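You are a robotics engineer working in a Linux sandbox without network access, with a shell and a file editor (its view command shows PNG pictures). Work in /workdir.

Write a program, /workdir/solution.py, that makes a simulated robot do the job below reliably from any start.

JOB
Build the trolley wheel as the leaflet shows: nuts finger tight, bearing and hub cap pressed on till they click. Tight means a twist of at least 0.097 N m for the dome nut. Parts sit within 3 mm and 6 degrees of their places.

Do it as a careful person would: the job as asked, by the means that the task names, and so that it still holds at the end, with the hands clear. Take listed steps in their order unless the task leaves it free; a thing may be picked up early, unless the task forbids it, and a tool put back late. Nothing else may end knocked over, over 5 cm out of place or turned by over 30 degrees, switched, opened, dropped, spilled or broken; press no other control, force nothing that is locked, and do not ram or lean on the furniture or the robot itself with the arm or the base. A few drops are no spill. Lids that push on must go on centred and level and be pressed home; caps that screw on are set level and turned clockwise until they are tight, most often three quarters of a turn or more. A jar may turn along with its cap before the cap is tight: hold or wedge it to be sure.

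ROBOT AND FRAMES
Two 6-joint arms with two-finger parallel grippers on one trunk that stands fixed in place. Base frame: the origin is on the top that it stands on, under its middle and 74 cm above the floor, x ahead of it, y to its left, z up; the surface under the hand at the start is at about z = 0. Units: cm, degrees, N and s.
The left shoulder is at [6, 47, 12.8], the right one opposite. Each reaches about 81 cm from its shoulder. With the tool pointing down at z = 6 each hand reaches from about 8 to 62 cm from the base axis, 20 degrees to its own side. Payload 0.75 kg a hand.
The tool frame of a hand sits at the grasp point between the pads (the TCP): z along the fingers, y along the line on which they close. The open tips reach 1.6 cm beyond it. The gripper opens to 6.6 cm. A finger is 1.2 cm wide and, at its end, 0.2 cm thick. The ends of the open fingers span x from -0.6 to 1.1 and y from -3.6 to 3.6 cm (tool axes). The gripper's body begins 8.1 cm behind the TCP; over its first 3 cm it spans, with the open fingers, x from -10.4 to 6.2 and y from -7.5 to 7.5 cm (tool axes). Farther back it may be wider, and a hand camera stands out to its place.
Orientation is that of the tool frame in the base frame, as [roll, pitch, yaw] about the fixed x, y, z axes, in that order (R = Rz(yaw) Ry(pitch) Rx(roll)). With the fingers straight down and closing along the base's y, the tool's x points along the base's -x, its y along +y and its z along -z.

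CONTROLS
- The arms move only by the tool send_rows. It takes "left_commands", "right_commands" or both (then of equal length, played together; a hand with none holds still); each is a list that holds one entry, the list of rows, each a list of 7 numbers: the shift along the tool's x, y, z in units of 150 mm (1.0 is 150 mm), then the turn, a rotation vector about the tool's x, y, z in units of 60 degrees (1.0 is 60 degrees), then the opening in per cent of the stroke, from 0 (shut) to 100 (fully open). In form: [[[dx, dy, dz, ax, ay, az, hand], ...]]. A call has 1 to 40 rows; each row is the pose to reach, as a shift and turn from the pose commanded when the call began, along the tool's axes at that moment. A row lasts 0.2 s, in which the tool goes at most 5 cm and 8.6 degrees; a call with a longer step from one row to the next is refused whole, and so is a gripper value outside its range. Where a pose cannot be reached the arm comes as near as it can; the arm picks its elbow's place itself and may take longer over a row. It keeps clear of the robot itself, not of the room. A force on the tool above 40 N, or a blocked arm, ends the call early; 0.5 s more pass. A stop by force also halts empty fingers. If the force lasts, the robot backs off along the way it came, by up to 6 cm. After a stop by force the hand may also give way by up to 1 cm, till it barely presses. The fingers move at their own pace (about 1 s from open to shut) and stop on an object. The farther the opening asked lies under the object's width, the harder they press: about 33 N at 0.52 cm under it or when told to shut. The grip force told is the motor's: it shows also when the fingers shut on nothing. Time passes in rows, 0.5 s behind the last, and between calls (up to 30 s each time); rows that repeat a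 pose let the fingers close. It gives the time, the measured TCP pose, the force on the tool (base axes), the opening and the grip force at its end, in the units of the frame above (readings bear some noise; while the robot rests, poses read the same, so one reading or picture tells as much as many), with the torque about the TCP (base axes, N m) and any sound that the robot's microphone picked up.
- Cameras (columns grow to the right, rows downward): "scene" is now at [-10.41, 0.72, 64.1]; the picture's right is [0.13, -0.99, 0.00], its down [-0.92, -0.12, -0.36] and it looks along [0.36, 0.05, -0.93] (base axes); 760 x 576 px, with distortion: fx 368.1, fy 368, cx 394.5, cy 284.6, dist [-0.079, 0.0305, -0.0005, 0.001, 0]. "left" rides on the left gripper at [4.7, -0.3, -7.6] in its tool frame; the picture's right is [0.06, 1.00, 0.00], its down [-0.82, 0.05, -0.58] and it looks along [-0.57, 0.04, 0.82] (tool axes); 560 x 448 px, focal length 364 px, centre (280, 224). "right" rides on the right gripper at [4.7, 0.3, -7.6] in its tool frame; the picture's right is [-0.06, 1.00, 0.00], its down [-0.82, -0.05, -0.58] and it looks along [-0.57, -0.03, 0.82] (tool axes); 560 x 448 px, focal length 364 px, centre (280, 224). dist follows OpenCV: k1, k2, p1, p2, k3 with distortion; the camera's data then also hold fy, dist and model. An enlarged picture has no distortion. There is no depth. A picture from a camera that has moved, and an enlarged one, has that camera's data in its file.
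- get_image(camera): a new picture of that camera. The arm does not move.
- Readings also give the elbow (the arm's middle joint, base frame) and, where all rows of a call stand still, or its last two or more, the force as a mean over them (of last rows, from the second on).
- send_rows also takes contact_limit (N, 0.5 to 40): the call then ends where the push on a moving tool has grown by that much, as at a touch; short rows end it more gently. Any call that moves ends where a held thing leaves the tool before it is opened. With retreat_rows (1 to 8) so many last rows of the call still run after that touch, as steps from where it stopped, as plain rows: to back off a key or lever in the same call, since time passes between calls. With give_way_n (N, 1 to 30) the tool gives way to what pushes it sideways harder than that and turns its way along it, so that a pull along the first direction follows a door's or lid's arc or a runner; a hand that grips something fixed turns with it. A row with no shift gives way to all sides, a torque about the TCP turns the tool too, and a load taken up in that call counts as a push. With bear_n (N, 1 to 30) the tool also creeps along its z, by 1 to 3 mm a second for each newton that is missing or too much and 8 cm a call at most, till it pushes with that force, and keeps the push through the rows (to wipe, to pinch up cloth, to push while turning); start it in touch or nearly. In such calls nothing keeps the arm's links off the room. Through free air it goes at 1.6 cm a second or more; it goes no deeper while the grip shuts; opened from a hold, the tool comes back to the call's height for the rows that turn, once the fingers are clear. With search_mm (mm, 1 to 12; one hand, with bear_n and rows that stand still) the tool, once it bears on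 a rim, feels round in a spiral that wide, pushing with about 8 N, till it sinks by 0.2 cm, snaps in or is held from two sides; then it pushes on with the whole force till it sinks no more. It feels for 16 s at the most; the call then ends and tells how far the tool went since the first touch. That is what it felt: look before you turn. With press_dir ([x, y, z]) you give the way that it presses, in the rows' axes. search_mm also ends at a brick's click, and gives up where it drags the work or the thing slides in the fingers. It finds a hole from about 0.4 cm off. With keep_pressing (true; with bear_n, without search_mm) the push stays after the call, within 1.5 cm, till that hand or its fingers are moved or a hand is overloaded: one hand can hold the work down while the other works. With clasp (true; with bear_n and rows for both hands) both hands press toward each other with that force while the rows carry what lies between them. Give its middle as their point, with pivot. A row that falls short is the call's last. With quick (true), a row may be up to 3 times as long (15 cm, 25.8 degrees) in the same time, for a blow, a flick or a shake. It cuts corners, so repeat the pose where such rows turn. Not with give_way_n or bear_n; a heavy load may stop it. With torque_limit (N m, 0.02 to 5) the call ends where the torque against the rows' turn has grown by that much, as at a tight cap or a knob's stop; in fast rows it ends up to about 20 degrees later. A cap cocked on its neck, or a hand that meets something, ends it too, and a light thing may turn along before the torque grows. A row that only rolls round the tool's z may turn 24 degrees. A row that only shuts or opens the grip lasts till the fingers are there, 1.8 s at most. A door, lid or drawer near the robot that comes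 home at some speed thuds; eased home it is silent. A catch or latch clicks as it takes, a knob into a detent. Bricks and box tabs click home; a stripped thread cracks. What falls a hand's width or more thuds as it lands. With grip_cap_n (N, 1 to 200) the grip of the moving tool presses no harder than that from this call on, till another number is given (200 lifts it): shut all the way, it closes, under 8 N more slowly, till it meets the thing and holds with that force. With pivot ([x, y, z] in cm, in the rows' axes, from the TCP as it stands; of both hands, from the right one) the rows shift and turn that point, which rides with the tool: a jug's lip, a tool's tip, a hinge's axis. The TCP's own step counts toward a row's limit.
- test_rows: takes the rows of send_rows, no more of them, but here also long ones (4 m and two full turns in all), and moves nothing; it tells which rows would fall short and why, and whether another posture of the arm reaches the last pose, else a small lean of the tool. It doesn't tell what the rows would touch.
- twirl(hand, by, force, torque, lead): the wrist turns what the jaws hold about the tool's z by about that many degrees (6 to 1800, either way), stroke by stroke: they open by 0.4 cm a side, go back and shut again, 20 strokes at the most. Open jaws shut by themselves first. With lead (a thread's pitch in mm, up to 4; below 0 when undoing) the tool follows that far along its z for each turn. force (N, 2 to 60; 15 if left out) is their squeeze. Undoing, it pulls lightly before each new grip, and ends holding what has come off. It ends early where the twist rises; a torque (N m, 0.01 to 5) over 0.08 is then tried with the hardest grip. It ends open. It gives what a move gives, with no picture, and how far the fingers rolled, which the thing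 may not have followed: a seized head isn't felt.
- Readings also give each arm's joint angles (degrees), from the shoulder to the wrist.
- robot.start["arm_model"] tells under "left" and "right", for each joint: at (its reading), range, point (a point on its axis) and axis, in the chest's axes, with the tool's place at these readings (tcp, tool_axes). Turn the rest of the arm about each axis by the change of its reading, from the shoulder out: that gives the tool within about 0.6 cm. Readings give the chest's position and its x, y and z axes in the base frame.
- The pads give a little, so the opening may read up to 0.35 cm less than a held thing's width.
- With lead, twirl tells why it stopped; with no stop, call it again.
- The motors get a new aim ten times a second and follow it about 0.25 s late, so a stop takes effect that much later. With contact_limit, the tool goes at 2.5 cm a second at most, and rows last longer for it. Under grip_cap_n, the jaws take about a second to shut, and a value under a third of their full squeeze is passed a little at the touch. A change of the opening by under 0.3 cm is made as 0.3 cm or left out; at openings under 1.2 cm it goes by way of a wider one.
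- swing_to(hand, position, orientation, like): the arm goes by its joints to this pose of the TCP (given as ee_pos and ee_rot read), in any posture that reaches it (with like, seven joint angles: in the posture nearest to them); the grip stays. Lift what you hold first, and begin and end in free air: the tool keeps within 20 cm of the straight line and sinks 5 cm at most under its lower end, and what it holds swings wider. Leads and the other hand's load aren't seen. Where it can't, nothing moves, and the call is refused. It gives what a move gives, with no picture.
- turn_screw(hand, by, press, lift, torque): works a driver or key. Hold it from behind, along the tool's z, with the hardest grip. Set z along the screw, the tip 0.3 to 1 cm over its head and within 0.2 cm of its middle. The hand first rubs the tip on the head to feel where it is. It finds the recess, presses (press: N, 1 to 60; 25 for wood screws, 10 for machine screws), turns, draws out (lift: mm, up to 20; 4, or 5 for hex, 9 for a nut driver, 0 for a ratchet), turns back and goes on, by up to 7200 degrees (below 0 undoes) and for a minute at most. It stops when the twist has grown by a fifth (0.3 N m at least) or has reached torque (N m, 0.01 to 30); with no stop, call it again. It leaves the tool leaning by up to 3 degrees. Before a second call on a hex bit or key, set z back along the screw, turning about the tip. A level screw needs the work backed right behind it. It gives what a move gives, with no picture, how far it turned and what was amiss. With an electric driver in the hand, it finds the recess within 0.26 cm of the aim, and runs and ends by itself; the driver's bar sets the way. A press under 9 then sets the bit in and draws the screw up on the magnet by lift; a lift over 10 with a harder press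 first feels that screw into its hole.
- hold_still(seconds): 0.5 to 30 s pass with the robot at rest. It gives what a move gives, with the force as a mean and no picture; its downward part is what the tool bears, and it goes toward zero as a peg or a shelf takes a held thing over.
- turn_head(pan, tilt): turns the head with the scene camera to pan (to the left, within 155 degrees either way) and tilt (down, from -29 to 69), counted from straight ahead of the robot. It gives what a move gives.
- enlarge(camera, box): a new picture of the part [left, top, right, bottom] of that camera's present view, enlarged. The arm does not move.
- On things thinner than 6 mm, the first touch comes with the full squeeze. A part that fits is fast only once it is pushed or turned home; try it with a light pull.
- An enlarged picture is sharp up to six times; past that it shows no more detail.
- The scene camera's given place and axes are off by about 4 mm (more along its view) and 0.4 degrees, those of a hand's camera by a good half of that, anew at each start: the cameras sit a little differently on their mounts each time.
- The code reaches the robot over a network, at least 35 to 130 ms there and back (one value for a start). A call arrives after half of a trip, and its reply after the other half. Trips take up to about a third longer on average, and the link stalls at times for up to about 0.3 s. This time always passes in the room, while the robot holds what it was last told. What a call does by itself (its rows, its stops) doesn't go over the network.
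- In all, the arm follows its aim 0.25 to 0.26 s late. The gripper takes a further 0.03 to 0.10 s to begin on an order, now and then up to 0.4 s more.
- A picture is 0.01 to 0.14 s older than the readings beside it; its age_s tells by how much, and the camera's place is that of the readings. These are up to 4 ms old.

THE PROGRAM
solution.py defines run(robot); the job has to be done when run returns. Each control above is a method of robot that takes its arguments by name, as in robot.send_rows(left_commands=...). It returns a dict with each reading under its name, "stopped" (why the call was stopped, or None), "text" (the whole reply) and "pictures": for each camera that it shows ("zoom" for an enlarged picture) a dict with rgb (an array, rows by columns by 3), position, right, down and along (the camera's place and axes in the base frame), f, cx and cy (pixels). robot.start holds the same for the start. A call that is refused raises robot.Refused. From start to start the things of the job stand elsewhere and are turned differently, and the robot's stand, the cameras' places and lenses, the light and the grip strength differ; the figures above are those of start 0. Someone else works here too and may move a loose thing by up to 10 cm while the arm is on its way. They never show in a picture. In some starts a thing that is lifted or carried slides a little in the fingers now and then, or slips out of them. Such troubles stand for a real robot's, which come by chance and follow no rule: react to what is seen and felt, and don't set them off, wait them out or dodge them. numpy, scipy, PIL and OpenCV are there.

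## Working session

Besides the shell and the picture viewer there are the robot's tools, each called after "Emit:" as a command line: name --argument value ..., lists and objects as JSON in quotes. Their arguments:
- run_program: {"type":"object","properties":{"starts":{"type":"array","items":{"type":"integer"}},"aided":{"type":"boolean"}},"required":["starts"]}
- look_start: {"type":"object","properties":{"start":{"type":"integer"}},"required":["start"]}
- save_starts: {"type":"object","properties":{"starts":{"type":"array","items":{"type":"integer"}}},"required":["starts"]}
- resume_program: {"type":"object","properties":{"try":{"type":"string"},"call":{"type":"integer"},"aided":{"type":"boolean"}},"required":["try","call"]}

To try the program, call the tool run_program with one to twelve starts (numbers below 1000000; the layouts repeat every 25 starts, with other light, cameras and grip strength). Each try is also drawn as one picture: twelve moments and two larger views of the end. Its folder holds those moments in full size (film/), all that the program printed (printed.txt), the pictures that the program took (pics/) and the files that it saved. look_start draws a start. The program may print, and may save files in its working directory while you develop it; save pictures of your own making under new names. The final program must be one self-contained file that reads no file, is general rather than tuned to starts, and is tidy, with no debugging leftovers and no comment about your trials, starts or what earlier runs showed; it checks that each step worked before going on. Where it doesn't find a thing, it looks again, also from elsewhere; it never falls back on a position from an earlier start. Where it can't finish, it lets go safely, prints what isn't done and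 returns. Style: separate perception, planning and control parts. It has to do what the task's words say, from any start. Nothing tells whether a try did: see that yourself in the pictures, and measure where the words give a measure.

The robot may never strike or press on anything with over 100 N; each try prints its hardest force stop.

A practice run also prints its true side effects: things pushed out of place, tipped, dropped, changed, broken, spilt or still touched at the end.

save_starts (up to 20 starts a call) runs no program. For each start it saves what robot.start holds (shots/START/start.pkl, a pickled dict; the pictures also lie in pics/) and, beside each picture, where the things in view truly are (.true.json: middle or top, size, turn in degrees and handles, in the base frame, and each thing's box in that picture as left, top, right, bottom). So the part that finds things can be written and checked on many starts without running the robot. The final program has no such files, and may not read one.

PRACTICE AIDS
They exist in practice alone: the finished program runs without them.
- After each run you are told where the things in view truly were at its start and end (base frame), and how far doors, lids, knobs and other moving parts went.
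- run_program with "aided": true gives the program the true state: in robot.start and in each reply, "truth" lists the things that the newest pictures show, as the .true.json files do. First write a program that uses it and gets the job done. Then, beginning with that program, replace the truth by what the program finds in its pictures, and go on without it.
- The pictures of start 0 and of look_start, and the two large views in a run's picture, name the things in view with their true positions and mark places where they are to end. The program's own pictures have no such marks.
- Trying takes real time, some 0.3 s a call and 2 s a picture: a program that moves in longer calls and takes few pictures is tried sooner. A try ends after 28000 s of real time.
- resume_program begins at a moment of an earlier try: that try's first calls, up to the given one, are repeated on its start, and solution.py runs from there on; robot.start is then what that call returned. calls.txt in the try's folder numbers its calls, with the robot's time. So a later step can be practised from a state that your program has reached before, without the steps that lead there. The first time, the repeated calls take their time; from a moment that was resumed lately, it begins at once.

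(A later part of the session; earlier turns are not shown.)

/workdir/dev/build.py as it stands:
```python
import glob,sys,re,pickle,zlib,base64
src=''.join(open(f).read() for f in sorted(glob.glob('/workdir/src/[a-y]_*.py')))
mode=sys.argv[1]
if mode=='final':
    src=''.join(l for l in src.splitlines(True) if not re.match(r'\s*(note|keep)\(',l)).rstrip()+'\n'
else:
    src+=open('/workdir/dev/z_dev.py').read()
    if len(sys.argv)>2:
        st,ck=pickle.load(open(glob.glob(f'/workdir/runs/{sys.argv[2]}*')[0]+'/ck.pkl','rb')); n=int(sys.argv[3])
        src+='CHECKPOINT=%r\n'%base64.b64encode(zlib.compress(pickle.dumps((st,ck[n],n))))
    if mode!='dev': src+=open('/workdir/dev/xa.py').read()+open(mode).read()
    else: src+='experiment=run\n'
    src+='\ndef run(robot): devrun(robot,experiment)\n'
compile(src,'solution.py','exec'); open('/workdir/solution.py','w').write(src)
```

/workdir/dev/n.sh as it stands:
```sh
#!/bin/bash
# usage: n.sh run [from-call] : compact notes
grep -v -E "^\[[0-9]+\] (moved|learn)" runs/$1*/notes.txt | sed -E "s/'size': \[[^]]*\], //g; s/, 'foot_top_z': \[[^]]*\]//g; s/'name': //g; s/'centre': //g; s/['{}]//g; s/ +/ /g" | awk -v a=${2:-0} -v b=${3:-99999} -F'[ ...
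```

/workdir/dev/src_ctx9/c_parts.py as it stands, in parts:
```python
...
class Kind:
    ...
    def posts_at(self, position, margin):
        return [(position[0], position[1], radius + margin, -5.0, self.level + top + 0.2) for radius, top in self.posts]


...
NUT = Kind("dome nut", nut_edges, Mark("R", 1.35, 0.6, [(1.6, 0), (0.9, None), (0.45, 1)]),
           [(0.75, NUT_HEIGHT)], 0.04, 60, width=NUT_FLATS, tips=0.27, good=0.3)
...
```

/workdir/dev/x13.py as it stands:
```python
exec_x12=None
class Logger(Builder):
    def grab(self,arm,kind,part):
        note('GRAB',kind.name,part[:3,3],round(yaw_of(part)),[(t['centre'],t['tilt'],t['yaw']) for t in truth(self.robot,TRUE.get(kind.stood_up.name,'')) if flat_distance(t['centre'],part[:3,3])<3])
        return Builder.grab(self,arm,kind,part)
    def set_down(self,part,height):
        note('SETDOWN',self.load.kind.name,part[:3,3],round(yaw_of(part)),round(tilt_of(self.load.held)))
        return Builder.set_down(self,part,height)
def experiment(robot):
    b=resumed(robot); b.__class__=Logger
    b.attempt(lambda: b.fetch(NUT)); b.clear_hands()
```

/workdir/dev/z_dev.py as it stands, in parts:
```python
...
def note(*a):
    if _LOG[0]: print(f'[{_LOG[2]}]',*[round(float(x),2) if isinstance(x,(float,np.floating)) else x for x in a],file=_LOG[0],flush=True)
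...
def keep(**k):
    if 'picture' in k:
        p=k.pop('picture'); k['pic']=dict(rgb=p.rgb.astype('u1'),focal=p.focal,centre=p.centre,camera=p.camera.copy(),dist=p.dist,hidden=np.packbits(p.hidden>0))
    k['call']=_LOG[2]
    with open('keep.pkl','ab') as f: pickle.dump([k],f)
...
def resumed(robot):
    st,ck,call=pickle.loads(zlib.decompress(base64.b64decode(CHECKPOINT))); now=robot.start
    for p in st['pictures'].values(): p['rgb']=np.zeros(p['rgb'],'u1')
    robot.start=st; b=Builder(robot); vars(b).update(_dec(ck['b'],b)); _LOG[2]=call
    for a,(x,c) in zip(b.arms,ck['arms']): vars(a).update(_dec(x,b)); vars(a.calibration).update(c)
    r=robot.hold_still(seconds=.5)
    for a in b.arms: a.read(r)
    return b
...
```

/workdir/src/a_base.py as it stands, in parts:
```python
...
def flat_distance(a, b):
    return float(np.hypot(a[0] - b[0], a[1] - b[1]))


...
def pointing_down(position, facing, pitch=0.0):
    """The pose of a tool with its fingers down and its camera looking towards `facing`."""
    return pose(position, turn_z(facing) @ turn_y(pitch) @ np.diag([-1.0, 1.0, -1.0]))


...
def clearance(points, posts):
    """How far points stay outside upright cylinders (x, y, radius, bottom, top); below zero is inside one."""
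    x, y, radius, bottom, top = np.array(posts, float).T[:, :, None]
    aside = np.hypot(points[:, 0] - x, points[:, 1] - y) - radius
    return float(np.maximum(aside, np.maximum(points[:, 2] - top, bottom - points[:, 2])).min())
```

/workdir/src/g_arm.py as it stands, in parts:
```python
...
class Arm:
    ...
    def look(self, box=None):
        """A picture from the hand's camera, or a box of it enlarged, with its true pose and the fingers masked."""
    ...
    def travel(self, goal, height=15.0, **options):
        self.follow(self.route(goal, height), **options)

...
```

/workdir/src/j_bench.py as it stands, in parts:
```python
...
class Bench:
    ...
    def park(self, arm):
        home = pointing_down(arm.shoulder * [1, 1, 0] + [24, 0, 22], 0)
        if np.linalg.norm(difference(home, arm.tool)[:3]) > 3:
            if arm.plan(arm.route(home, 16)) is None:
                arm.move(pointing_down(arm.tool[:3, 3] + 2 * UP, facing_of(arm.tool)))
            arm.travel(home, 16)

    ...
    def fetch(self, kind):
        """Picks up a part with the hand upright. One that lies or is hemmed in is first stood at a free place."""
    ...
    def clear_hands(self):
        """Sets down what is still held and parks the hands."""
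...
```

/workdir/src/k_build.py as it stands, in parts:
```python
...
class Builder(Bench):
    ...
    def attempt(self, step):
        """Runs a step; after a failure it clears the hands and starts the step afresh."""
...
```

```bash
cd /workdir && sed -E 's/ +/ /g' runs/047_start14/notes.txt | cut -c1-220
```

```text
[185] chose 0.01 [ 6.75 -31.38 9.98] 0.98 0.0
[186] moved right [ 6.69 -31.48 10.03] [-0.06 -0.09 0.05] [-0.1 0.75 -0.08 -0. -0.37 0.05] [ 9.56 2.84 74.04 0.19 -9.3 -0.62]
[187] locate lying dome nut 0.33 22 [ 5.9 -30.81 -0.04] 175.31 0.0
[188] locate dome nut 0.66 55 [ 6.27 -30.84 0.01] 38.42 0.03
[188] learn [0. 0. 0.01] [0.01 0.03 0. ] 0.0
[188] GRAB dome nut [ 6.27 -30.83 0. ] 38 [([6.5, -30.8, 0.9], 0, -78.0)]
[194] chose 3.6 [ 6.22 -30.48 1.81] 9.16 15.0
[195] moved right [ 6.2 -30.42 5.16] [-0.02 0.06 -0.15] [-0. 0.14 -0.79 -0.05 0.06 -0.13] [ 4. 20.81 -3.19 -1.95 -2.71 -4.84]
[196] locate dome nut 0.52 46 [ 6.31 -31. 0.05] 39.31 0.11
[196] learn [ 0.04 -0.16 0.05] [-0.09 0.06 0.9 ] 3.5
[198] moved right [ 6.05 -30.52 2.85] [0.04 0.09 0.04] [ 0.22 0.2 0.23 -0.09 -0.3 0.07] [ 0.78 3.29 2.97 -0.15 -6.15 0.05]
[199] moved right [ 6.23 -30.37 1.75] [-0.04 0.03 -0.06] [-0.01 0.15 0.09 -0.24 0.02 0.38] [-0.47 2.11 0.66 -0.34 -2.86 -0.45]
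[200] grabbed dome nut [-0.06 0. 1.79] 1.22
[201] moved right [ 6.22 -30.29 4.73] [-0.04 0.13 0.03] [-0.17 -1.37 -0.64 0.08 0.18 -0.35] [ 0. -5.39 -2.52 0.16 7.93 -0.33]
[202] chose 1.24 [ 14.13 -21.62 1.74] 0.02 14.9
[202] SETDOWN dome nut [ 14. -22. 0.] 72 15
[203] moved right [ 14.15 -21.64 4.23] [ 0.02 -0.02 0.01] [-0.15 0.11 0.04 0.18 -0.04 -0.01] [-19.48 25.11 5.09 2.29 -11.19 -0.04]
[204] moved right [ 14.15 -21.68 3.91] [ 0.01 -0.04 0.04] [-0.11 0.19 0.02 0.17 -0.13 0.08] [-0.01 0.48 0.26 0.03 -0.73 -0.03]
[205] moved right [ 14.13 -21.63 3.51] [-0.01 0.01 0.02] [-0.04 0.1 0.08 0.01 -0.09 0.13] [ 0.02 0.61 0.2 0.05 -0.79 0.01]
[206] moved right [ 14.13 -21.62 3.13] [-0.01 0.01 0.01] [ 0.02 0.09 0.08 -0.17 -0.08 0.26] [ 0.02 0.52 0.25 -0.07 -0.75 0. ]
[207] moved right [ 14.14 -21.69 2.76] [ 0. -0.06 0.01] [ 0.05 0.12 0.01 -0.12 -0.12 0.19] [ 0. 0.52 0.24 -0.03 -0.73 0.1 ]
[208] moved right [ 14.15 -21.63 2.35] [ 0.01 -0.01 -0.03] [0.05 0.06 0.02 0.11 0.03 0.19] [ 0. 0.56 0.16 0.07 -0.78 -0.02]
[209] moved right [ 14.14 -21.62 1.96] [ 0.01 0.01 -0.06] [-0.04 0.01 0.02 0.19 0.09 -0.06] [-0.02 0.51 0.16 0.08 -0.62 -0.02]
[210] moved right [ 14.15 -21.6 1.71] [0.02 0.03 0.07] [-0.14 0.16 0.13 0.19 -0.16 -0.15] [-0.07 0.47 0.15 0.14 -0.56 -0.27]
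[212] moved right [ 14.13 -21.54 5.15] [0.01 0.09 0.01] [-0.16 -1.84 -0.71 0.08 0.22 0.06] [ 0. -4.56 -2.35 0. 6.93 0. ]
[213] chose 0.01 [ 13.84 -23.38 9.98] 0.62 0.0
[214] moved right [ 13.94 -23.45 10.07] [ 0.09 -0.08 0.08] [ 0.03 0.16 0.2 0.04 -0.41 -0.09] [ -0.51 3.17 17.41 -0.18 -21.87 -0.52]
[215] locate lying dome nut 0.32 21 [ 14.37 -22.02 -0. ] -21.34 0.01
[216] locate dome nut 0.64 53 [ 13.99 -21.91 0.04] 11.15 0.01
[216] learn [0. 0. 0.04] [-0. 0.01 0. ] 0.0
[216] GRAB dome nut [ 14. -21.9 -0. ] 11 [([14.0, -21.9, 0.9], 0, -106.0)]
[217] chose 0.01 [ 14. -21.9 1.85] -1.18 0.0
[218] moved right [ 13.92 -22.06 5.34] [-0.07 -0.16 -0.01] [-0.04 0.36 -0.16 0.25 -0.29 -0.18] [ 0.79 8.07 2.42 0.2 -10.73 1.5 ]
[219] locate dome nut 0.8 66 [ 13.99 -21.96 0.12] 12.03 0.1
[219] learn [-0.01 -0.06 0.12] [-0.07 0.06 0.88] 0.2
[221] moved right [ 13.75 -22. 2.89] [0.04 0.02 0.04] [-0.04 0.13 0.23 0.33 -0.61 -0.72] [ 0.29 3.48 2.15 0.18 -5.73 -0.7 ]
[222] moved right [ 13.99 -21.8 1.79] [-0.02 0.1 -0.06] [-0.14 0.08 0.07 0.07 -0.05 -0.25] [-0.62 1.8 0.58 0.25 -2.59 -1.3 ]
[223] moved right [ 13.8 -21.9 2.99] [0.08 0.12 0.14] [ 0.11 -1.73 -0.51 0.02 -0.11 0.33] [ 0.44 -2. -0.37 0. 2.63 0.64]
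[224] moved right [ 14. -21.88 1.86] [-0.01 0.03 0.01] [-0.12 0.25 -0.03 -0.04 0.01 -0.14] [-0.43 1.99 0.6 -0.03 -2.43 -0.36]
[225] grabbed dome nut [0.03 0. 1.86] 1.21
[226] moved right [ 14.02 -21.9 4.91] [-0.02 0.01 0.07] [-0.15 -1.5 -0.8 0.1 0.17 -0.17] [ 0. -4.47 -2.39 0. 6.88 0. ]
[231] chose 0.1 [ 14.01 -21.98 1.86] 0.0 0.25
[231] SETDOWN dome nut [ 14. -22. 0.] 72 0
[232] moved right [ 14.04 -22.04 4.39] [ 0.04 -0.06 0.05] [ 0.28 0.22 0.12 -0.1 -0.43 0.07] [ 0.14 6.05 4.27 0.39 -9.91 -0.35]
[233] moved right [ 14.03 -21.99 4.06] [-0.01 0.04 0.05] [ 0.1 0.21 0.2 -0.03 -0.43 0.09] [ 0.03 0.53 0.33 -0.02 -0.89 0.04]
[234] moved right [ 14.04 -22. 3.63] [ 0.01 0.03 -0. ] [-0.07 0.13 0.16 -0. -0.34 0.11] [-0.06 0.54 0.45 0.06 -1.04 0. ]
[235] moved right [ 14.07 -22.01 3.29] [0.04 0. 0.03] [ 0.07 0.17 0.19 -0.05 -0.44 0.36] [ 0.02 0.47 0.4 0. -0.96 0.06]
[236] moved right [ 14.04 -22.02 2.89] [ 0.01 -0.01 0. ] [ 0.15 0.1 0.22 -0.23 -0.53 0.42] [ 0.15 0.53 0.41 -0.07 -1.06 0.25]
[237] moved right [ 14.05 -22.01 2.52] [ 0.03 -0.02 0.01] [ 0.22 0.15 0.18 -0.31 -0.47 0.56] [ 0.13 0.47 0.43 -0.13 -1.15 0.29]
[238] moved right [ 14.08 -22.04 2.05] [ 0.07 -0.05 -0.09] [ 0.13 0.01 0.07 0.05 -0.26 0.15] [ 0.2 0.53 0.39 -0.2 -1.1 0.44]
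[239] moved right [ 14.01 -21.91 1.85] [0.01 0.07 0.09] [-0.13 0.25 0.27 0.27 -0.52 -0.1 ] [ 0.11 0.41 0.27 0.15 -0.88 0.02]
[241] moved right [ 13.93 -21.97 5.31] [-0.08 -0.01 0.07] [-0.14 -1.41 -0.87 -0.03 0.16 -0.03] [ 0. -5.15 -2.82 0. 7.99 -0.05]
[243] moved right [ 29.96 -47.04 21.86] [-0.04 -0.04 -0.14] [ 0.13 0.33 -0.99 -0.18 0.27 0.34] [-72.45 7.46 -11.48 0. 36.01 -0.05]
[243] real 64.44 cpu 3.92 MB 116
```

```bash
cd /workdir && sed -n 2,8p dev/x13.py > dev/x17.py && cat >> dev/x17.py <<'E'
def experiment(robot):
    b=Logger(robot); b.attempt(b.prepare)
    todo=sorted(b.spots[NUT],key=lambda s:clearance(s[None],b.fixtures))
    for s in todo:
        if clearance(s[None],b.fixtures)>4: break
        note('=====',s)
        rest=[x for x in b.spots[NUT] if flat_distance(x,s)>1]; b.spots[NUT]=[s]; old=b.block
        b.block=old+[p for x in rest for p in NUT.posts_at(x,.4)]
        b.attempt(lambda: b.fetch(NUT)); b.clear_hands(); b.spots[NUT]+=rest; b.block=old
    print('ok')
E
python3 dev/build.py dev/x17.py
```

```text
(no output)
```

Emit:
run_program --starts '[213,214,220,239,264,289,14]' --aided true

```text
start 213: the program ran to its end; ended at 142 s after 114 calls; force stops 0; side effects: none; picture: runs/048_start213/film.png
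truly, at the start (base frame, cm): studded rim half middle [21.4, -3.0, 3.0], turned -77.0 degrees; trolley tyre middle [16.9, 27.3, 2.5], turned -120.0 degrees; outer rim half middle [28.4, -20.0, 2.0], turned -49.0 degrees; spacer tube middle [36.7, -34.4, 3.4], turned -101.0 degrees; dome nut middle [8.8, -9.9, 0.9], turned -90.0 degrees; dome nut middle [-0.7, -19.7, 0.9], turned -127.0 degrees; dome nut middle [16.8, -31.8, 0.9], turned -63.0 degrees; dome nut middle [11.0, -35.8, 0.9], turned -116.0 degrees; wheel bearing middle [15.3, -20.2, 0.4], turned -125.0 degrees; hub cap middle [9.0, -20.4, 0.7], turned -121.0 degrees; peg block middle [36.7, -34.4, 1.2], turned -101.0 degrees
truly, at the end (base frame, cm): studded rim half middle [21.4, -3.0, 3.0], turned -77.0 degrees; trolley tyre middle [16.9, 27.3, 2.5], turned -120.0 degrees; outer rim half middle [28.4, -20.0, 2.0], turned -49.0 degrees; spacer tube middle [36.7, -34.4, 3.4], turned -101.0 degrees; dome nut middle [8.8, -9.9, 0.9], turned -90.0 degrees; dome nut middle [-0.7, -19.7, 0.9], turned -127.0 degrees; dome nut middle [16.8, -31.8, 0.9], turned -63.0 degrees; dome nut middle [17.2, -25.8, 0.9], turned -120.0 degrees; wheel bearing middle [15.3, -20.2, 0.4], turned -125.0 degrees; hub cap middle [9.0, -20.4, 0.7], turned -121.0 degrees; peg block middle [36.7, -34.4, 1.2], turned -101.0 degrees
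ok

start 214: the program ran to its end; ended at 149 s after 113 calls; force stops 0; side effects: none; picture: runs/048_start214/film.png
truly, at the start (base frame, cm): studded rim half middle [13.1, 0.0, 3.0], turned -8.0 degrees; trolley tyre middle [14.4, 23.5, 2.5], turned -98.0 degrees; outer rim half middle [22.2, -15.6, 2.0], turned -80.0 degrees; spacer tube middle [26.4, -34.1, 3.4], turned -78.0 degrees; dome nut middle [1.3, -6.9, 0.9], turned -99.0 degrees; dome nut middle [-2.2, -19.0, 0.9], turned -102.0 degrees; dome nut middle [6.5, -30.8, 0.9], turned -78.0 degrees; dome nut middle [8.5, -35.8, 0.9], turned -87.0 degrees; wheel bearing middle [8.5, -20.2, 0.4], turned -56.0 degrees; hub cap middle [11.2, -28.7, 0.7], turned -83.0 degrees; peg block middle [26.4, -34.1, 1.2], turned -78.0 degrees; leaflet middle [46.0, -6.4, 13.3], turned -88.0 degrees
truly, at the end (base frame, cm): studded rim half middle [13.1, 0.0, 3.0], turned -8.0 degrees; trolley tyre middle [14.4, 23.5, 2.5], turned -98.0 degrees; outer rim half middle [21.9, -15.3, 2.0], turned -81.0 degrees; spacer tube middle [26.4, -34.1, 3.4], turned -78.0 degrees; dome nut middle [1.3, -6.9, 0.9], turned -99.0 degrees; dome nut middle [-2.2, -19.0, 0.9], turned -102.0 degrees; dome nut middle [6.5, -30.8, 0.9], turned -78.0 degrees; dome nut middle [22.1, -25.5, 0.9], turned -126.0 degrees; wheel bearing middle [8.5, -20.2, 0.4], turned -56.0 degrees; hub cap middle [11.2, -28.7, 0.7], turned -83.0 degrees; peg block middle [26.4, -34.1, 1.2], turned -78.0 degrees; leaflet middle [46.0, -6.4, 13.3], turned -88.0 degrees
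ok

start 220: the program ran to its end; ended at 130 s after 103 calls; force stops 0; side effects: none; picture: runs/048_start220/film.png
truly, at the start (base frame, cm): studded rim half middle [20.2, -4.1, 3.0], turned -62.0 degrees; trolley tyre middle [20.4, 23.5, 2.5], turned -58.0 degrees; outer rim half middle [23.6, -22.4, 2.0], turned -50.0 degrees; spacer tube middle [20.0, -39.0, 3.4], turned -74.0 degrees; dome nut middle [6.2, -11.0, 0.9], turned -64.0 degrees; dome nut middle [0.7, -10.2, 0.9], turned -67.0 degrees; dome nut middle [7.4, -19.7, 0.9], turned -97.0 degrees; dome nut middle [12.4, -37.0, 0.9], turned -73.0 degrees; wheel bearing middle [11.2, -21.0, 0.4], turned -95.0 degrees; hub cap middle [10.1, -31.0, 0.7], turned -79.0 degrees; peg block middle [20.0, -39.0, 1.2], turned -74.0 degrees; leaflet middle [48.4, -4.7, 13.3], turned -93.0 degrees
truly, at the end (base frame, cm): studded rim half middle [20.2, -4.1, 3.0], turned -62.0 degrees; trolley tyre middle [20.4, 23.5, 2.5], turned -58.0 degrees; outer rim half middle [23.6, -22.4, 2.0], turned -50.0 degrees; spacer tube middle [20.0, -39.0, 3.4], turned -74.0 degrees; dome nut middle [6.2, -11.0, 0.9], turned -64.0 degrees; dome nut middle [0.7, -10.2, 0.9], turned -67.0 degrees; dome nut middle [7.4, -19.7, 0.9], turned -97.0 degrees; dome nut middle [29.6, -46.5, 0.9], turned -178.0 degrees; wheel bearing middle [11.2, -21.0, 0.4], turned -95.0 degrees; hub cap middle [10.1, -31.0, 0.7], turned -79.0 degrees; peg block middle [20.0, -39.0, 1.2], turned -74.0 degrees
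ok

start 239: the program ran to its end; ended at 220 s after 169 calls; force stops 0; side effects: none; picture: runs/048_start239/film.png
truly, at the start (base frame, cm): studded rim half middle [13.1, 0.0, 3.0], turned -8.0 degrees; trolley tyre middle [14.4, 23.5, 2.5], turned -98.0 degrees; outer rim half middle [22.2, -15.6, 2.0], turned -80.0 degrees; spacer tube middle [26.4, -34.1, 3.4], turned -78.0 degrees; dome nut middle [1.3, -6.9, 0.9], turned -99.0 degrees; dome nut middle [-2.2, -19.0, 0.9], turned -102.0 degrees; dome nut middle [6.5, -30.8, 0.9], turned -78.0 degrees; dome nut middle [8.5, -35.8, 0.9], turned -87.0 degrees; wheel bearing middle [8.5, -20.2, 0.4], turned -56.0 degrees; hub cap middle [11.2, -28.7, 0.7], turned -83.0 degrees; peg block middle [26.4, -34.1, 1.2], turned -78.0 degrees; leaflet middle [46.0, -6.4, 13.3], turned -88.0 degrees
truly, at the end (base frame, cm): studded rim half middle [13.1, 0.0, 3.0], turned -8.0 degrees; trolley tyre middle [14.4, 23.5, 2.5], turned -98.0 degrees; outer rim half middle [22.0, -15.3, 2.0], turned -82.0 degrees; spacer tube middle [26.4, -34.1, 3.4], turned -78.0 degrees; dome nut middle [12.2, -13.7, 0.9], turned -157.0 degrees; dome nut middle [-2.2, -19.0, 0.9], turned -102.0 degrees; dome nut middle [6.5, -30.8, 0.9], turned -78.0 degrees; dome nut middle [22.1, -25.7, 0.9], turned -124.0 degrees; wheel bearing middle [8.5, -20.2, 0.4], turned -56.0 degrees; hub cap middle [11.2, -28.7, 0.7], turned -83.0 degrees; peg block middle [26.4, -34.1, 1.2], turned -78.0 degrees
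ok

start 264: the program ran to its end; ended at 283 s after 229 calls; force stops 0; side effects: none; picture: runs/048_start264/film.png
truly, at the start (base frame, cm): studded rim half middle [13.1, 0.0, 3.0], turned -8.0 degrees; trolley tyre middle [14.4, 23.5, 2.5], turned -98.0 degrees; outer rim half middle [22.2, -15.6, 2.0], turned -80.0 degrees; spacer tube middle [26.4, -34.1, 3.4], turned -78.0 degrees; dome nut middle [1.3, -6.9, 0.9], turned -99.0 degrees; dome nut middle [-2.2, -19.0, 0.9], turned -102.0 degrees; dome nut middle [6.5, -30.8, 0.9], turned -78.0 degrees; dome nut middle [8.5, -35.8, 0.9], turned -87.0 degrees; wheel bearing middle [8.5, -20.2, 0.4], turned -56.0 degrees; hub cap middle [11.2, -28.7, 0.7], turned -83.0 degrees; peg block middle [26.4, -34.1, 1.2], turned -78.0 degrees; leaflet middle [46.0, -6.4, 13.3], turned -88.0 degrees
truly, at the end (base frame, cm): studded rim half middle [13.1, 0.0, 3.0], turned -8.0 degrees; trolley tyre middle [14.4, 23.5, 2.5], turned -98.0 degrees; outer rim half middle [22.2, -15.6, 2.0], turned -80.0 degrees; spacer tube middle [26.4, -34.1, 3.4], turned -78.0 degrees; dome nut middle [14.0, -21.5, 0.9], turned -104.0 degrees; dome nut middle [-2.2, -19.0, 0.9], turned -102.0 degrees; dome nut middle [6.5, -30.8, 0.9], turned -78.0 degrees; dome nut middle [18.1, -25.3, 0.9], turned -117.0 degrees; wheel bearing middle [8.5, -20.2, 0.4], turned -56.0 degrees; hub cap middle [11.2, -28.7, 0.7], turned -83.0 degrees; peg block middle [26.4, -34.1, 1.2], turned -78.0 degrees; leaflet middle [46.0, -6.4, 13.3], turned -88.0 degrees
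ok

start 289: the program ran to its end; ended at 245 s after 190 calls; force stops 0; side effects: none; picture: runs/048_start289/film.png
truly, at the start (base frame, cm): studded rim half middle [13.1, 0.0, 3.0], turned -8.0 degrees; trolley tyre middle [14.4, 23.5, 2.5], turned -98.0 degrees; outer rim half middle [22.2, -15.6, 2.0], turned -80.0 degrees; spacer tube middle [26.4, -34.1, 3.4], turned -78.0 degrees; dome nut middle [1.3, -6.9, 0.9], turned -99.0 degrees; dome nut middle [-2.2, -19.0, 0.9], turned -102.0 degrees; dome nut middle [6.5, -30.8, 0.9], turned -78.0 degrees; dome nut middle [8.5, -35.8, 0.9], turned -87.0 degrees; wheel bearing middle [8.5, -20.2, 0.4], turned -56.0 degrees; hub cap middle [11.2, -28.7, 0.7], turned -83.0 degrees; peg block middle [26.4, -34.1, 1.2], turned -78.0 degrees; leaflet middle [46.0, -6.4, 13.3], turned -88.0 degrees
truly, at the end (base frame, cm): studded rim half middle [13.1, 0.0, 3.0], turned -8.0 degrees; trolley tyre middle [14.4, 23.5, 2.5], turned -98.0 degrees; outer rim half middle [22.2, -15.6, 2.0], turned -80.0 degrees; spacer tube middle [26.4, -34.1, 3.4], turned -78.0 degrees; dome nut middle [11.5, -13.2, 0.9], turned -65.0 degrees; dome nut middle [-2.2, -19.0, 0.9], turned -102.0 degrees; dome nut middle [6.5, -30.8, 0.9], turned -78.0 degrees; dome nut middle [28.0, -25.8, 0.9], turned -104.0 degrees; wheel bearing middle [8.5, -20.2, 0.4], turned -56.0 degrees; hub cap middle [11.2, -28.7, 0.7], turned -83.0 degrees; peg block middle [26.4, -34.1, 1.2], turned -78.0 degrees; leaflet middle [46.0, -6.4, 13.3], turned -88.0 degrees
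ok

start 14: the program ran to its end; ended at 238 s after 179 calls; force stops 0; side effects: none; picture: runs/048_start14/film.png
truly, at the start (base frame, cm): studded rim half middle [13.1, 0.0, 3.0], turned -8.0 degrees; trolley tyre middle [14.4, 23.5, 2.5], turned -98.0 degrees; outer rim half middle [22.2, -15.6, 2.0], turned -80.0 degrees; spacer tube middle [26.4, -34.1, 3.4], turned -78.0 degrees; dome nut middle [1.3, -6.9, 0.9], turned -99.0 degrees; dome nut middle [-2.2, -19.0, 0.9], turned -102.0 degrees; dome nut middle [6.5, -30.8, 0.9], turned -78.0 degrees; dome nut middle [8.5, -35.8, 0.9], turned -87.0 degrees; wheel bearing middle [8.5, -20.2, 0.4], turned -56.0 degrees; hub cap middle [11.2, -28.7, 0.7], turned -83.0 degrees; peg block middle [26.4, -34.1, 1.2], turned -78.0 degrees; leaflet middle [46.0, -6.4, 13.3], turned -88.0 degrees
truly, at the end (base frame, cm): studded rim half middle [13.1, 0.0, 3.0], turned -8.0 degrees; trolley tyre middle [14.4, 23.5, 2.5], turned -98.0 degrees; outer rim half middle [22.2, -15.6, 2.0], turned -80.0 degrees; spacer tube middle [26.4, -34.1, 3.4], turned -78.0 degrees; dome nut middle [14.2, -21.1, 0.9], turned -44.0 degrees; dome nut middle [-2.2, -19.0, 0.9], turned -102.0 degrees; dome nut middle [6.5, -30.8, 0.9], turned -78.0 degrees; dome nut middle [18.1, -25.9, 0.9], turned -176.0 degrees; wheel bearing middle [8.5, -20.2, 0.4], turned -56.0 degrees; hub cap middle [11.2, -28.7, 0.7], turned -83.0 degrees; peg block middle [26.4, -34.1, 1.2], turned -78.0 degrees
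ok
```

```bash
cd /workdir && for d in runs/048*; do echo "== $d"; W=170 dev/n.sh $(basename $d) | grep -E "=====|GRAB|grabbed|FAILURE|SETDOWN|TEXT|touched|REFUSED|Error"; done
```

```text
== runs/048_start14
[44] ===== [ 1.36 -6.49 0. ]
[49] GRAB dome nut [ 1.79 -7.75 0. ] 18 [([1.3, -6.9, 0.9], 0, -99.0)]
[67] grabbed dome nut [0.74 0. 1.83] 1.21
[71] SETDOWN dome nut [ 14. -22. 0.] 102 35
[85] GRAB dome nut [ 13.58 -21.12 0. ] 0 [([14.0, -20.7, 0.9], 0, -73.0)]
[96] grabbed dome nut [-0.01 0. 1.8 ] 1.21
[102] SETDOWN dome nut [ 14. -22. 0.] 73 0
[114] ===== [ 8.49 -34.96 0. ]
[120] GRAB dome nut [ 8.09 -36.55 0. ] 29 [([8.5, -35.8, 0.9], 0, -87.0)]
[136] grabbed dome nut [-0.07 0. 1.99] 1.22
[139] SETDOWN dome nut [ 18. -26. 0.] 30 35
[154] GRAB dome nut [ 17.78 -26.29 0. ] 30 [([17.9, -26.1, 0.9], 0, -145.0)]
[161] grabbed dome nut [-0.04 0. 1.89] 1.22
[167] SETDOWN dome nut [ 18. -26. 0.] 60 0
== runs/048_start213
[45] ===== [ 11.07 -35.8 0. ]
[51] GRAB dome nut [ 11.66 -36.12 0. ] 5 [([11.0, -35.8, 0.9], 0, -116.0)]
[62] grabbed dome nut [0.33 0. 2.18] 1.22
[65] SETDOWN dome nut [ 18. -26. 0.] 90 34
[79] GRAB dome nut [ 18.03 -25.75 0. ] 30 [([17.2, -25.6, 0.9], 0, -90.0)]
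[96] grabbed dome nut [-0.06 0. 1.79] 1.22
[102] SETDOWN dome nut [ 18. -26. 0.] 60 0
== runs/048_start214
[42] ===== [ 8.75 -34.64 0. ]
[48] GRAB dome nut [ 8.09 -36.26 0. ] 30 [([8.5, -35.8, 0.9], 0, -87.0)]
[62] grabbed dome nut [-0.02 0. 1.85] 1.22
[65] SETDOWN dome nut [ 22. -26. 0.] 53 35
[79] GRAB dome nut [ 22.06 -26.05 -0. ] 54 [([22.2, -25.7, 0.9], 0, -125.0)]
[96] grabbed dome nut [-0.05 0. 1.82] 1.2
[102] SETDOWN dome nut [ 22. -26. 0.] 52 0
== runs/048_start220
[44] ===== [ 12.31 -37.44 0. ]
[50] GRAB dome nut [ 12.33 -36.79 0. ] 51 [([12.4, -37.0, 0.9], 0, -73.0)]
[61] grabbed dome nut [0.1 0. 1.98] 1.22
[64] SETDOWN dome nut [ 30. -46. 0.] 3 34
[79] GRAB dome nut [ 30.25 -45.92 -0. ] 3 [([29.7, -46.5, 0.9], 0, -179.0)]
[86] grabbed dome nut [0.02 0. 1.86] 1.22
[92] SETDOWN dome nut [ 30. -46. 0.] 2 0
== runs/048_start239
[44] ===== [ 1.76 -6.38 0. ]
[49] GRAB dome nut [ 1.68 -7.57 0. ] 19 [([1.3, -6.9, 0.9], 0, -99.0)]
[57] grabbed dome nut [0.78 0. 1.78] 1.22
[61] SETDOWN dome nut [ 12. -14. 0.] 49 35
[77] GRAB dome nut [ 11.92 -13.38 -0. ] 43 [([12.0, -12.8, 0.9], 0, -125.0)]
[92] grabbed dome nut [0.04 0. 1.84] 1.22
[98] SETDOWN dome nut [ 12. -14. 0.] 80 0
[110] ===== [ 9. -35.47 0. ]
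[116] GRAB dome nut [ 8.15 -36.21 0. ] 30 [([8.5, -35.8, 0.9], 0, -87.0)]
[128] grabbed dome nut [-0.01 0. 1.9 ] 1.22
[131] SETDOWN dome nut [ 22. -26. 0.] 53 35
[145] GRAB dome nut [ 22.12 -25.87 0. ] 49 [([22.3, -25.6, 0.9], 0, -128.0)]
[152] grabbed dome nut [0. 0. 1.82] 1.21
[158] SETDOWN dome nut [ 22. -26. 0.] 53 0
== runs/048_start264
[102] ===== [ 1.58 -7.58 0. ]
[110] GRAB dome nut [ 1.62 -7.63 0. ] 19 [([1.3, -6.9, 0.9], 0, -99.0)]
[120] grabbed dome nut [0.99 0. 1.77] 1.31
[125] SETDOWN dome nut [ 14. -22. 0.] 42 35
[141] GRAB dome nut [ 13.9 -21.62 0. ] 47 [([13.8, -21.1, 0.9], 0, -130.0)]
[150] grabbed dome nut [-0.03 0. 1.82] 1.22
[156] SETDOWN dome nut [ 14. -22. 0.] 72 0
[168] ===== [ 7.44 -33.29 0. ]
[173] GRAB dome nut [ 8.25 -36.37 0. ] 32 [([8.5, -35.8, 0.9], 0, -87.0)]
[186] grabbed dome nut [0.02 0. 1.87] 1.22
[189] SETDOWN dome nut [ 18. -26. 0.] 60 20
[203] GRAB dome nut [ 18.12 -25.75 0. ] 56 [([18.2, -25.0, 0.9], 0, -119.0)]
[212] grabbed dome nut [0.02 0. 1.84] 1.22
[218] SETDOWN dome nut [ 18. -26. 0.] 60 0
== runs/048_start289
[44] ===== [ 9.04 -35.91 0. ]
[50] GRAB dome nut [ 8.07 -36.27 0. ] 32 [([8.5, -35.8, 0.9], 0, -87.0)]
[60] grabbed dome nut [0.02 0. 1.91] 1.21
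[63] SETDOWN dome nut [ 22. -28. 0.] 50 35
[77] GRAB dome nut [ 22.04 -27.81 0. ] 47 [([22.1, -27.6, 0.9], 0, -130.0)]
[86] grabbed dome nut [-0.01 0. 1.86] 1.21
[92] SETDOWN dome nut [ 22. -28. 0.] 50 0
[103] ===== [ 1.95 -7.04 0. ]
[108] GRAB dome nut [ 1.65 -7.35 0. ] 17 [([1.3, -6.9, 0.9], 0, -99.0)]
[126] grabbed dome nut [0.61 0. 1.91] 1.21
[130] SETDOWN dome nut [ 12. -14. 0.] 109 35
[165] GRAB dome nut [ 22.31 -27.76 0. ] 49 [([22.1, -27.6, 0.9], 0, -126.0)]
[172] grabbed dome nut [0.02 0. 1.91] 1.21
[178] SETDOWN dome nut [ 28. -26. 0.] 73 0
```

```bash
cd /workdir && f(){ echo "== $1"; awk -v a=$2 -v b=$3 -F'[][]' '{if($2+0>0)n=$2+0} n>=a&&n<=b' runs/$1/notes.txt | sed -E 's/ +/ /g' | cut -c1-150; }; f 048_start289 108 165; f 048_start264 110 124; f 048_start214 65 75;  dev/n.sh 040_start14 | grep -B3 -A1 "grabbed dome" | grep -E "chose|grabbed"
```

```text
== 048_start289
[108] locate dome nut 0.86 77 [ 1.63 -7.25 -0.18] 17.27 0.07
[108] learn [ 0. 0. -0.18] [0.06 0.04 0. ] 0.1
[108] GRAB dome nut [ 1.65 -7.35 0. ] 17 [([1.3, -6.9, 0.9], 0, -99.0)]
[109] chose 4.83 [ 1.86 -9.21 1.94] 0.0 35.0
[110] moved right [ 1.91 -9.2 5.56] [0.06 0.01 0.12] [ 0.25 0.22 0.2 -0.16 -0.59 0.24] [ 1.08 1.49 16.19 -0.25 -36.93 0.73]
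[111] locate dome nut 0.64 58 [ 1.88 -7.43 -0.1 ] 16.12 0.11
[111] learn [ 0.23 -0.1 -0.1 ] [ 0.11 0.01 -1.15] 12.4
[113] moved right [ 1.61 -9.29 2.85] [-0.18 -0.06 -0.09] [ 0.33 0.03 0.12 -9.32 -0.27 9.53] [ 0.88 4.49 1.7 -17.03 -5.76 18.19]
[114] moved right [ 1.96 -9.17 1.89] [-0.05 -0.16 -0.04] [ 0.35 0.21 -0.09 -18.84 -0.21 19.24] [ -0.43 2. 0.05 -17.07 -2. 16.81]
[115] moved right [ 1.52 -9.11 3.36] [-0.27 0.12 0.42] [ 0.13 -1.83 -0.53 -7.36 -0.02 7.47] [ 0.87 -1.97 -0.28 -10.25 2.28 11.01]
[116] moved right [ 1.96 -9.07 1.98] [-0.05 -0.07 0.04] [ 0.29 0.3 0.18 -11.8 -0.57 12.02] [ -0.69 2.67 0.26 -13.9 -2.32 13.55]
[117] moved right [ 1.87 -9.37 3.04] [ 0.08 -0.14 0.1 ] [ 0.12 -1.73 -0.13 -0.53 -0.44 0.52] [ 0.65 -1.95 -0.02 -2.05 1.86 2.63]
[118] moved right [ 1.8 -8.88 2.08] [-0.21 0.12 0.15] [ 0.22 0.3 -0.22 -11.52 -0.07 11.57] [-0.62 2.48 0.03 -6.15 -2.64 5.88]
[119] moved right [ 1.6 -9.07 3.08] [-0.19 0.16 0.14] [-0.04 -1.89 -0.08 -0.37 0.56 0.51] [ 0.53 -2.02 0.04 -1.76 2.5 2.17]
[120] moved right [ 2.01 -9.08 2.04] [-0.01 -0.07 0.1 ] [ 0.38 0.55 -0.13 -11.36 -0.5 11.87] [-0.75 2.13 0.03 -6.11 -1.42 5.83]
[121] moved right [ 1.75 -9.34 2.95] [-0.04 -0.11 0.02] [ 0.05 -1.72 -0.84 -3.69 0.24 3.73] [ 0.7 -1.82 -0.09 -1.6 1.89 2.48]
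[122] moved right [ 2.05 -8.94 2.13] [0.04 0.06 0.19] [ 0.46 0.68 -0.28 -7.37 -0.41 7.56] [-0.56 2.29 0.03 -9.11 -2.09 8.68]
[123] moved right [ 1.82 -9.33 2.89] [ 0.04 -0.1 -0.05] [ 0.07 -1.77 -0.43 0.17 0.07 -0.14] [ 0.7 -1.83 -0.01 3.59 2.11 -3.03]
[124] moved right [ 1.88 -9.11 2. ] [-0.13 -0.11 0.06] [ 0.16 0.78 -0.22 -8.77 -1.06 8.8 ] [-0.53 2.15 0.03 -7.89 -2.29 7.56]
[125] moved right [ 1.52 -7.77 1.92] [-0.37 -0.25 -0.02] [-0.29 0.89 -1.07 0.52 0.27 -0.42] [-0.32 2.32 -3.04 2.72 0.27 -2.83]
[126] grabbed dome nut [0.61 0. 1.91] 1.21
[130] chose 1.46 [ 12.2 -14.56 1.92] 30.51 34.98
[130] SETDOWN dome nut [ 12. -14. 0.] 109 35
[131] moved right [ 12.29 -14.66 3.98] [ 0.09 -0.1 -0.42] [ 0.22 0.06 0.21 0.79 -0.35 -0.31] [ -31.83 13.74 4.69 63.55 -8.59 -100.72]
[132] moved right [ 12.31 -14.73 3.38] [ 0.04 -0.09 -0.24] [ 0.19 0.09 0.03 0.35 -0.17 -0.25] [ 0. 0.69 0.28 1.9 -0.49 -2.04]
[133] moved right [ 12.34 -14.65 3.06] [ 0.08 -0.02 -0.2 ] [ 0.17 0.06 0.23 0.72 -0.21 -0.7 ] [-0.04 0.39 0.12 1.85 -0.1 -2.13]
[134] moved right [ 12.29 -14.65 2.72] [ 0.05 -0.04 -0.18] [ 0.13 0.14 0.22 0.94 -0.25 -0.92] [-0.06 0.37 0.31 2.29 -0.1 -2.66]
[135] moved right [ 12.22 -14.68 2.33] [-0. -0.09 -0.21] [ 0.17 0.13 0.17 0.96 -0.36 -0.69] [-0.1 0.47 0.29 2.58 -0.1 -2.94]
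[136] moved right [ 12.23 -14.52 2.19] [0.02 0.05 0.02] [ 0.11 0.4 0.38 1.21 -0.43 -1.19] [-0.09 0.48 0.22 2.67 -0.18 -2.78]
[137] moved right [ 12.28 -14.3 2.12] [0.08 0.26 0.3 ] [ 0.22 0.66 0.59 0.81 -0.66 -0.71] [-0.15 0.75 0.42 2.97 -0.21 -3.34]
[139] moved right [ 12.59 -14.82 5.09] [ 0.02 -0.57 -0.5 ] [-0.02 -1.66 -0.68 0.38 0.17 -0.15] [ 0. -6.58 -2.13 -15.44 4.03 17.25]
[140] chose 0.01 [ 12.02 -15.35 9.99] 0.47 0.0
[141] moved right [ 13.33 -15.53 9.85] [ 1.31 -0.18 -0.14] [-0.01 0.15 0.1 0.16 -0.25 -0.06] [ 13.85 15.83 4.95 -50.57 -7.8 84.86]
[142] locate lying dome nut 0.36 24 [ 12.2 -13.41 0.01] 1.43 0.0
[143] locate dome nut 0.27 24 [ 11.89 -13.66 0.21] 52.58 0.0
[145] moved right [ 29.98 -46.67 21.75] [-0.04 0.31 -0.25] [-0.11 0.13 -0.88 0. 0.15 -0. ] [-79.39 5.3 -8.34 4.34 24.23 -3.85]
[161] spotted tyre 0.88 [14.84 23.11 4. ]
[161] spotted outer half 0.98 [ 22.84 -15.85 2.6 ]
[161] spotted hub cap 0.97 [ 11.65 -28.64 1.4 ]
[161] spotted bearing 0.79 [ 9.16 -20.37 0.8 ]
[161] spotted spacer tube 0.83 [ 27.09 -34.41 5.8 ]
[161] spotted dome nut 0.9 [ 22.71 -27.69 1.35]
[161] spotted dome nut 0.87 [ 7.07 -30.82 1.35]
[161] spotted dome nut 0.87 [ 12.2 -13.36 1.35]
[161] spotted dome nut 0.87 [ -1.65 -19.04 1.35]
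[162] chose 0.01 [ 22.04 -28.87 9.99] 0.62 0.0
[163] moved right [ 22.97 -29.61 9.96] [ 0.93 -0.75 -0.03] [ 0.19 0.09 0.17 0.01 -0.28 -0.04] [ 48.16 9.25 5.49 -0.47 -24.73 -0.39]
[164] locate lying dome nut 0.36 24 [ 22.73 -27.85 -0.17] -40.63 0.0
[165] locate dome nut 0.66 55 [ 22.32 -27.76 -0.01] 48.74 0.03
[165] learn [ 0. 0. -0.01] [-0.03 0.02 0. ] 0.0
[165] GRAB dome nut [ 22.31 -27.76 0. ] 49 [([22.1, -27.6, 0.9], 0, -126.0)]
== 048_start264
[110] locate dome nut 0.79 71 [ 1.61 -7.61 -0.03] 18.97 0.02
[110] learn [ 0. 0. -0.03] [ 0. -0.02 0. ] 0.0
[110] GRAB dome nut [ 1.62 -7.63 0. ] 19 [([1.3, -6.9, 0.9], 0, -99.0)]
[111] chose 4.83 [ 1.82 -9.49 1.94] 0.0 35.0
[112] moved right [ 1.79 -9.53 5.37] [-0.04 -0.04 -0.07] [ 0.1 -0.11 0.04 0.97 -0.18 -0.71] [ 0.57 1.67 15.52 -0.47 -36.71 0.85]
[113] locate dome nut 0.78 70 [ 1.92 -7.59 -0.13] 18.92 0.1
[113] learn [ 0.3 0.03 -0.13] [ 0.08 0.06 -0.05] 14.7
[115] moved right [ 1.64 -9.61 2.91] [-0.12 -0.03 -0.03] [ 0.35 -0.12 0.12 -8.61 -0.2 8.74] [ 0.49 4.09 1.64 -14.64 -5.28 14.38]
[116] moved right [ 2.09 -9.35 2.06] [0.1 0.01 0.13] [ 0.1 0.14 0.12 -4.63 -0.38 4.88] [ -0.37 2.09 0.11 -16.99 -2.17 16.46]
[117] moved right [ 1.52 -9.61 3.02] [-0.24 -0.02 0.08] [-0.15 -1.75 -0.52 0.58 -0.07 -0.8 ] [ 0.76 -1.89 -0.05 3.27 2.01 -2.83]
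[118] moved right [ 2. -9.34 2.04] [0.01 0.02 0.11] [ 0.18 0.2 0.06 -10.22 -0.44 10.29] [-0.96 2.27 0.09 -7.35 -2.32 6.44]
[119] moved right [ 1.73 -7.72 2.02] [-0.13 0.15 0.08] [-0.15 0. -0.7 0.9 -0.13 -1. ] [ 0. 2.28 -3.05 -1.52 0.8 1.28]
[120] grabbed dome nut [0.99 0. 1.77] 1.31
== 048_start214
[65] chose 1.58 [ 22.63 -25.17 1.53] -0.0 35.07
[65] SETDOWN dome nut [ 22. -26. 0.] 53 35
[66] moved right [ 22.65 -25.14 3.96] [ 0.02 0.03 -0.05] [-0.14 -0.08 0.06 0.13 0.05 0.04] [-26.86 29.2 3.85 1.08 -9.97 0.65]
[67] moved right [ 22.61 -25.17 3.66] [-0.04 -0.03 0.06] [-0.12 0.06 -0.01 0.06 -0.11 -0.03] [ 0. 0.45 0.16 -0.01 -0.57 -0.04]
[68] moved right [ 22.65 -25.17 3.29] [ 0.01 -0.02 0.05] [-0.03 0.03 -0.02 -0.08 -0.09 -0.09] [ 0. 0.62 0.04 -0.03 -0.58 -0.07]
[69] moved right [ 22.63 -25.14 2.88] [-0.02 0.02 0.01] [ 0.06 -0.09 0.1 -0.17 -0.1 -0.05] [ 0.09 0.59 0.08 -0.06 -0.56 -0.11]
[70] moved right [ 22.57 -25.21 2.53] [-0.07 -0.06 0.02] [-0.05 0.01 -0.07 -0.17 -0.09 -0.01] [-0.02 0.48 0.14 -0.04 -0.57 -0.06]
[71] moved right [ 22.58 -25.26 2.16] [-0.06 -0.1 0.01] [-0.14 -0.08 -0.63 -0.08 -0.21 -0.02] [-0.04 0.59 -0.05 -0.01 -0.55 -0.02]
[72] moved right [ 22.71 -25.12 1.87] [0.08 0.04 0.08] [-0.14 0.1 -0.64 0.25 0. -0.03] [-0.02 0.51 -0.01 0.07 -0.67 -0.05]
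[73] moved right [ 22.7 -25.23 1.79] [ 0.07 -0.07 0.36] [ 0.02 0.54 0.04 0.29 -0.43 0.26] [ 0.01 0.69 0.13 0.09 -0.46 -0.05]
[75] moved right [ 22.68 -25.11 5.29] [-0.09 0.13 0.05] [ 0.05 -1.93 -0.87 -0.01 0.44 -0.05] [ 0. -4.2 -1.57 0. 5.77 0. ]
[262] chose 3.61 [ 6.21 -30.47 1.81] 9.72 15.0
[270] grabbed dome nut [-0.09 0. 1.81] 1.22
[272] chose 1.24 [ 14.12 -21.63 1.77] 0.0 15.06
[281] chose 0.0 [ 13.99 -21.9 1.85] 0.0 0.0
[293] grabbed dome nut [0. 0. 1.95] 1.21
[295] chose 0.92 [20.12 0.43 8.28] -82.39 0.0
[380] chose 0.61 [ -2.37 -19.02 1.85] -30.83 0.0
[386] grabbed dome nut [0.01 0. 1.91] 1.21
[388] chose 0.98 [12.47 1.89 8.26] 88.39 0.0
[493] chose 6.08 [ 1.45 -7.74 1.66] 161.71 30.0
[504] grabbed dome nut [-0.22 0. 1.81] 1.21
[513] chose 2.2 [ 13.49 -15.49 1.67] 58.9 30.28
[525] chose 0.01 [ 13.98 -15.87 1.85] -0.82 0.0
[535] grabbed dome nut [0.02 0. 1.8 ] 1.22
[537] chose 0.03 [16.88 4.83 8.1 ] 3.12 0.0
```

```bash
cd /workdir && ls runs/048_start214/film; cat > /tmp/k.py <<'E'
import pickle,sys,glob,re,collections,numpy as np
C=collections.defaultdict(list)
for d in sorted(glob.glob('runs/036_*')+glob.glob('runs/040_*')):
    try: st,ck=pickle.load(open(d+'/ck.pkl','rb'))
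    except Exception as e: continue
    steps=[(int(re.match(r'\[(\d+)',l).group(1)),l.split('=====')[1].strip()) for l in open(d+'/notes.txt') if '=====' in l]
    m=collections.defaultdict(lambda:999)
    for n,c in ck.items():
        s=[b for a,b in steps if a<=n][-1:] or ['']
        for a,_ in c['arms']: m[s[0]]=min(m[s[0]],np.degrees(a['angles'][4]))
    for k,v in m.items(): C[k].append(round(v))
for k,v in C.items(): print(k,v)
E
python3 /tmp/k.py; cat > dev/x15.py <<'E'
def experiment(robot):
    b=resumed(robot); arm=b.arms[1]
    b.park(arm); l=b.arms[0]
    arm.travel(pointing_down([22,-10,16],90),18); l.travel(pointing_down([22,22,22],-90,-55),22)
    p=l.look(); keep(picture=p,tool=arm.tool)
    arm.travel(pointing_down([22,-10,16],0),18); p=l.look(); keep(picture=p,tool=arm.tool)
E
python3 dev/build.py dev/x15.py 040_start14 190
```

```text
00_0s.png
01_6s.png
02_21s.png
03_41s.png
04_50s.png
05_65s.png
06_76s.png
07_92s.png
08_105s.png
09_126s.png
10_140s.png
11_149s.png
finding the parts [75, 79, 83, 79, 78, 69, 80, 103, 78, 76, 79, 78, 79, 79, 79, 78]
the studded half [58, 63, 64, 56, 65, 63, 64]
the tyre [50, 48, 50, 51, 50, 52, 49, 52, 47, 49, 48, 48, 49, 51, 48]
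the outer half [51, 52, 55, 52, 52, 51, 54, 52, 53, 53, 50, 54, 50, 54, 59]
the dome nuts [42, 47, 46, 5, 25, 44, 39, 44, 43, 45, 44, 16, 42, 45, 49]
the spacer tube [55, 59, 58, 53, 60, 55, 57, 56, 54, 56, 56, 54, 56, 58]
the bearing [43, 32, 47, 52, 46, 44, 51, 6, 30, 7, 47, 5, 48, 46]
the hub cap [43, 46, 46, 42, 47, 45, 46, 46, 44, 46, 43, 44, 46, 46]
```

Emit:
resume_program --try "040_start14" --call 190 --aided true

```text
start 14: the program ran to its end; ended at 271 s after 11 calls; force stops 0; side effects: none; picture: runs/049_start14/film.png
truly, at the start (base frame, cm): studded rim half middle [13.1, 0.0, 3.0], turned -8.0 degrees; trolley tyre middle [14.4, 23.5, 2.5], turned -98.0 degrees; outer rim half middle [22.2, -15.6, 2.0], turned -80.0 degrees; spacer tube middle [26.4, -34.1, 3.4], turned -78.0 degrees; dome nut middle [1.3, -6.9, 0.9], turned -99.0 degrees; dome nut middle [-2.2, -19.0, 0.9], turned -102.0 degrees; dome nut middle [6.5, -30.8, 0.9], turned -78.0 degrees; dome nut middle [8.5, -35.8, 0.9], turned -87.0 degrees; wheel bearing middle [8.5, -20.2, 0.4], turned -56.0 degrees; hub cap middle [11.2, -28.7, 0.7], turned -83.0 degrees; peg block middle [26.4, -34.1, 1.2], turned -78.0 degrees; leaflet middle [46.0, -6.4, 13.3], turned -88.0 degrees
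truly, at the end (base frame, cm): studded rim half middle [16.2, 1.2, 3.0], turned -7.0 degrees; trolley tyre middle [16.3, 1.2, 2.6], turned -102.0 degrees; outer rim half middle [16.2, 1.2, 4.6], turned -97.0 degrees; spacer tube middle [26.4, -34.1, 3.4], turned -78.0 degrees; dome nut middle [1.3, -6.9, 0.9], turned -99.0 degrees; dome nut middle [-2.2, -19.0, 0.9], turned -102.0 degrees; dome nut middle [6.5, -30.8, 0.9], turned -78.0 degrees; dome nut middle [8.5, -35.8, 0.9], turned -87.0 degrees; wheel bearing middle [8.5, -20.2, 0.4], turned -56.0 degrees; hub cap middle [11.2, -28.7, 0.7], turned -83.0 degrees; leaflet middle [46.0, -6.4, 13.3], turned -88.0 degrees; peg block middle [26.4, -34.1, 1.2], turned -78.0 degrees
```

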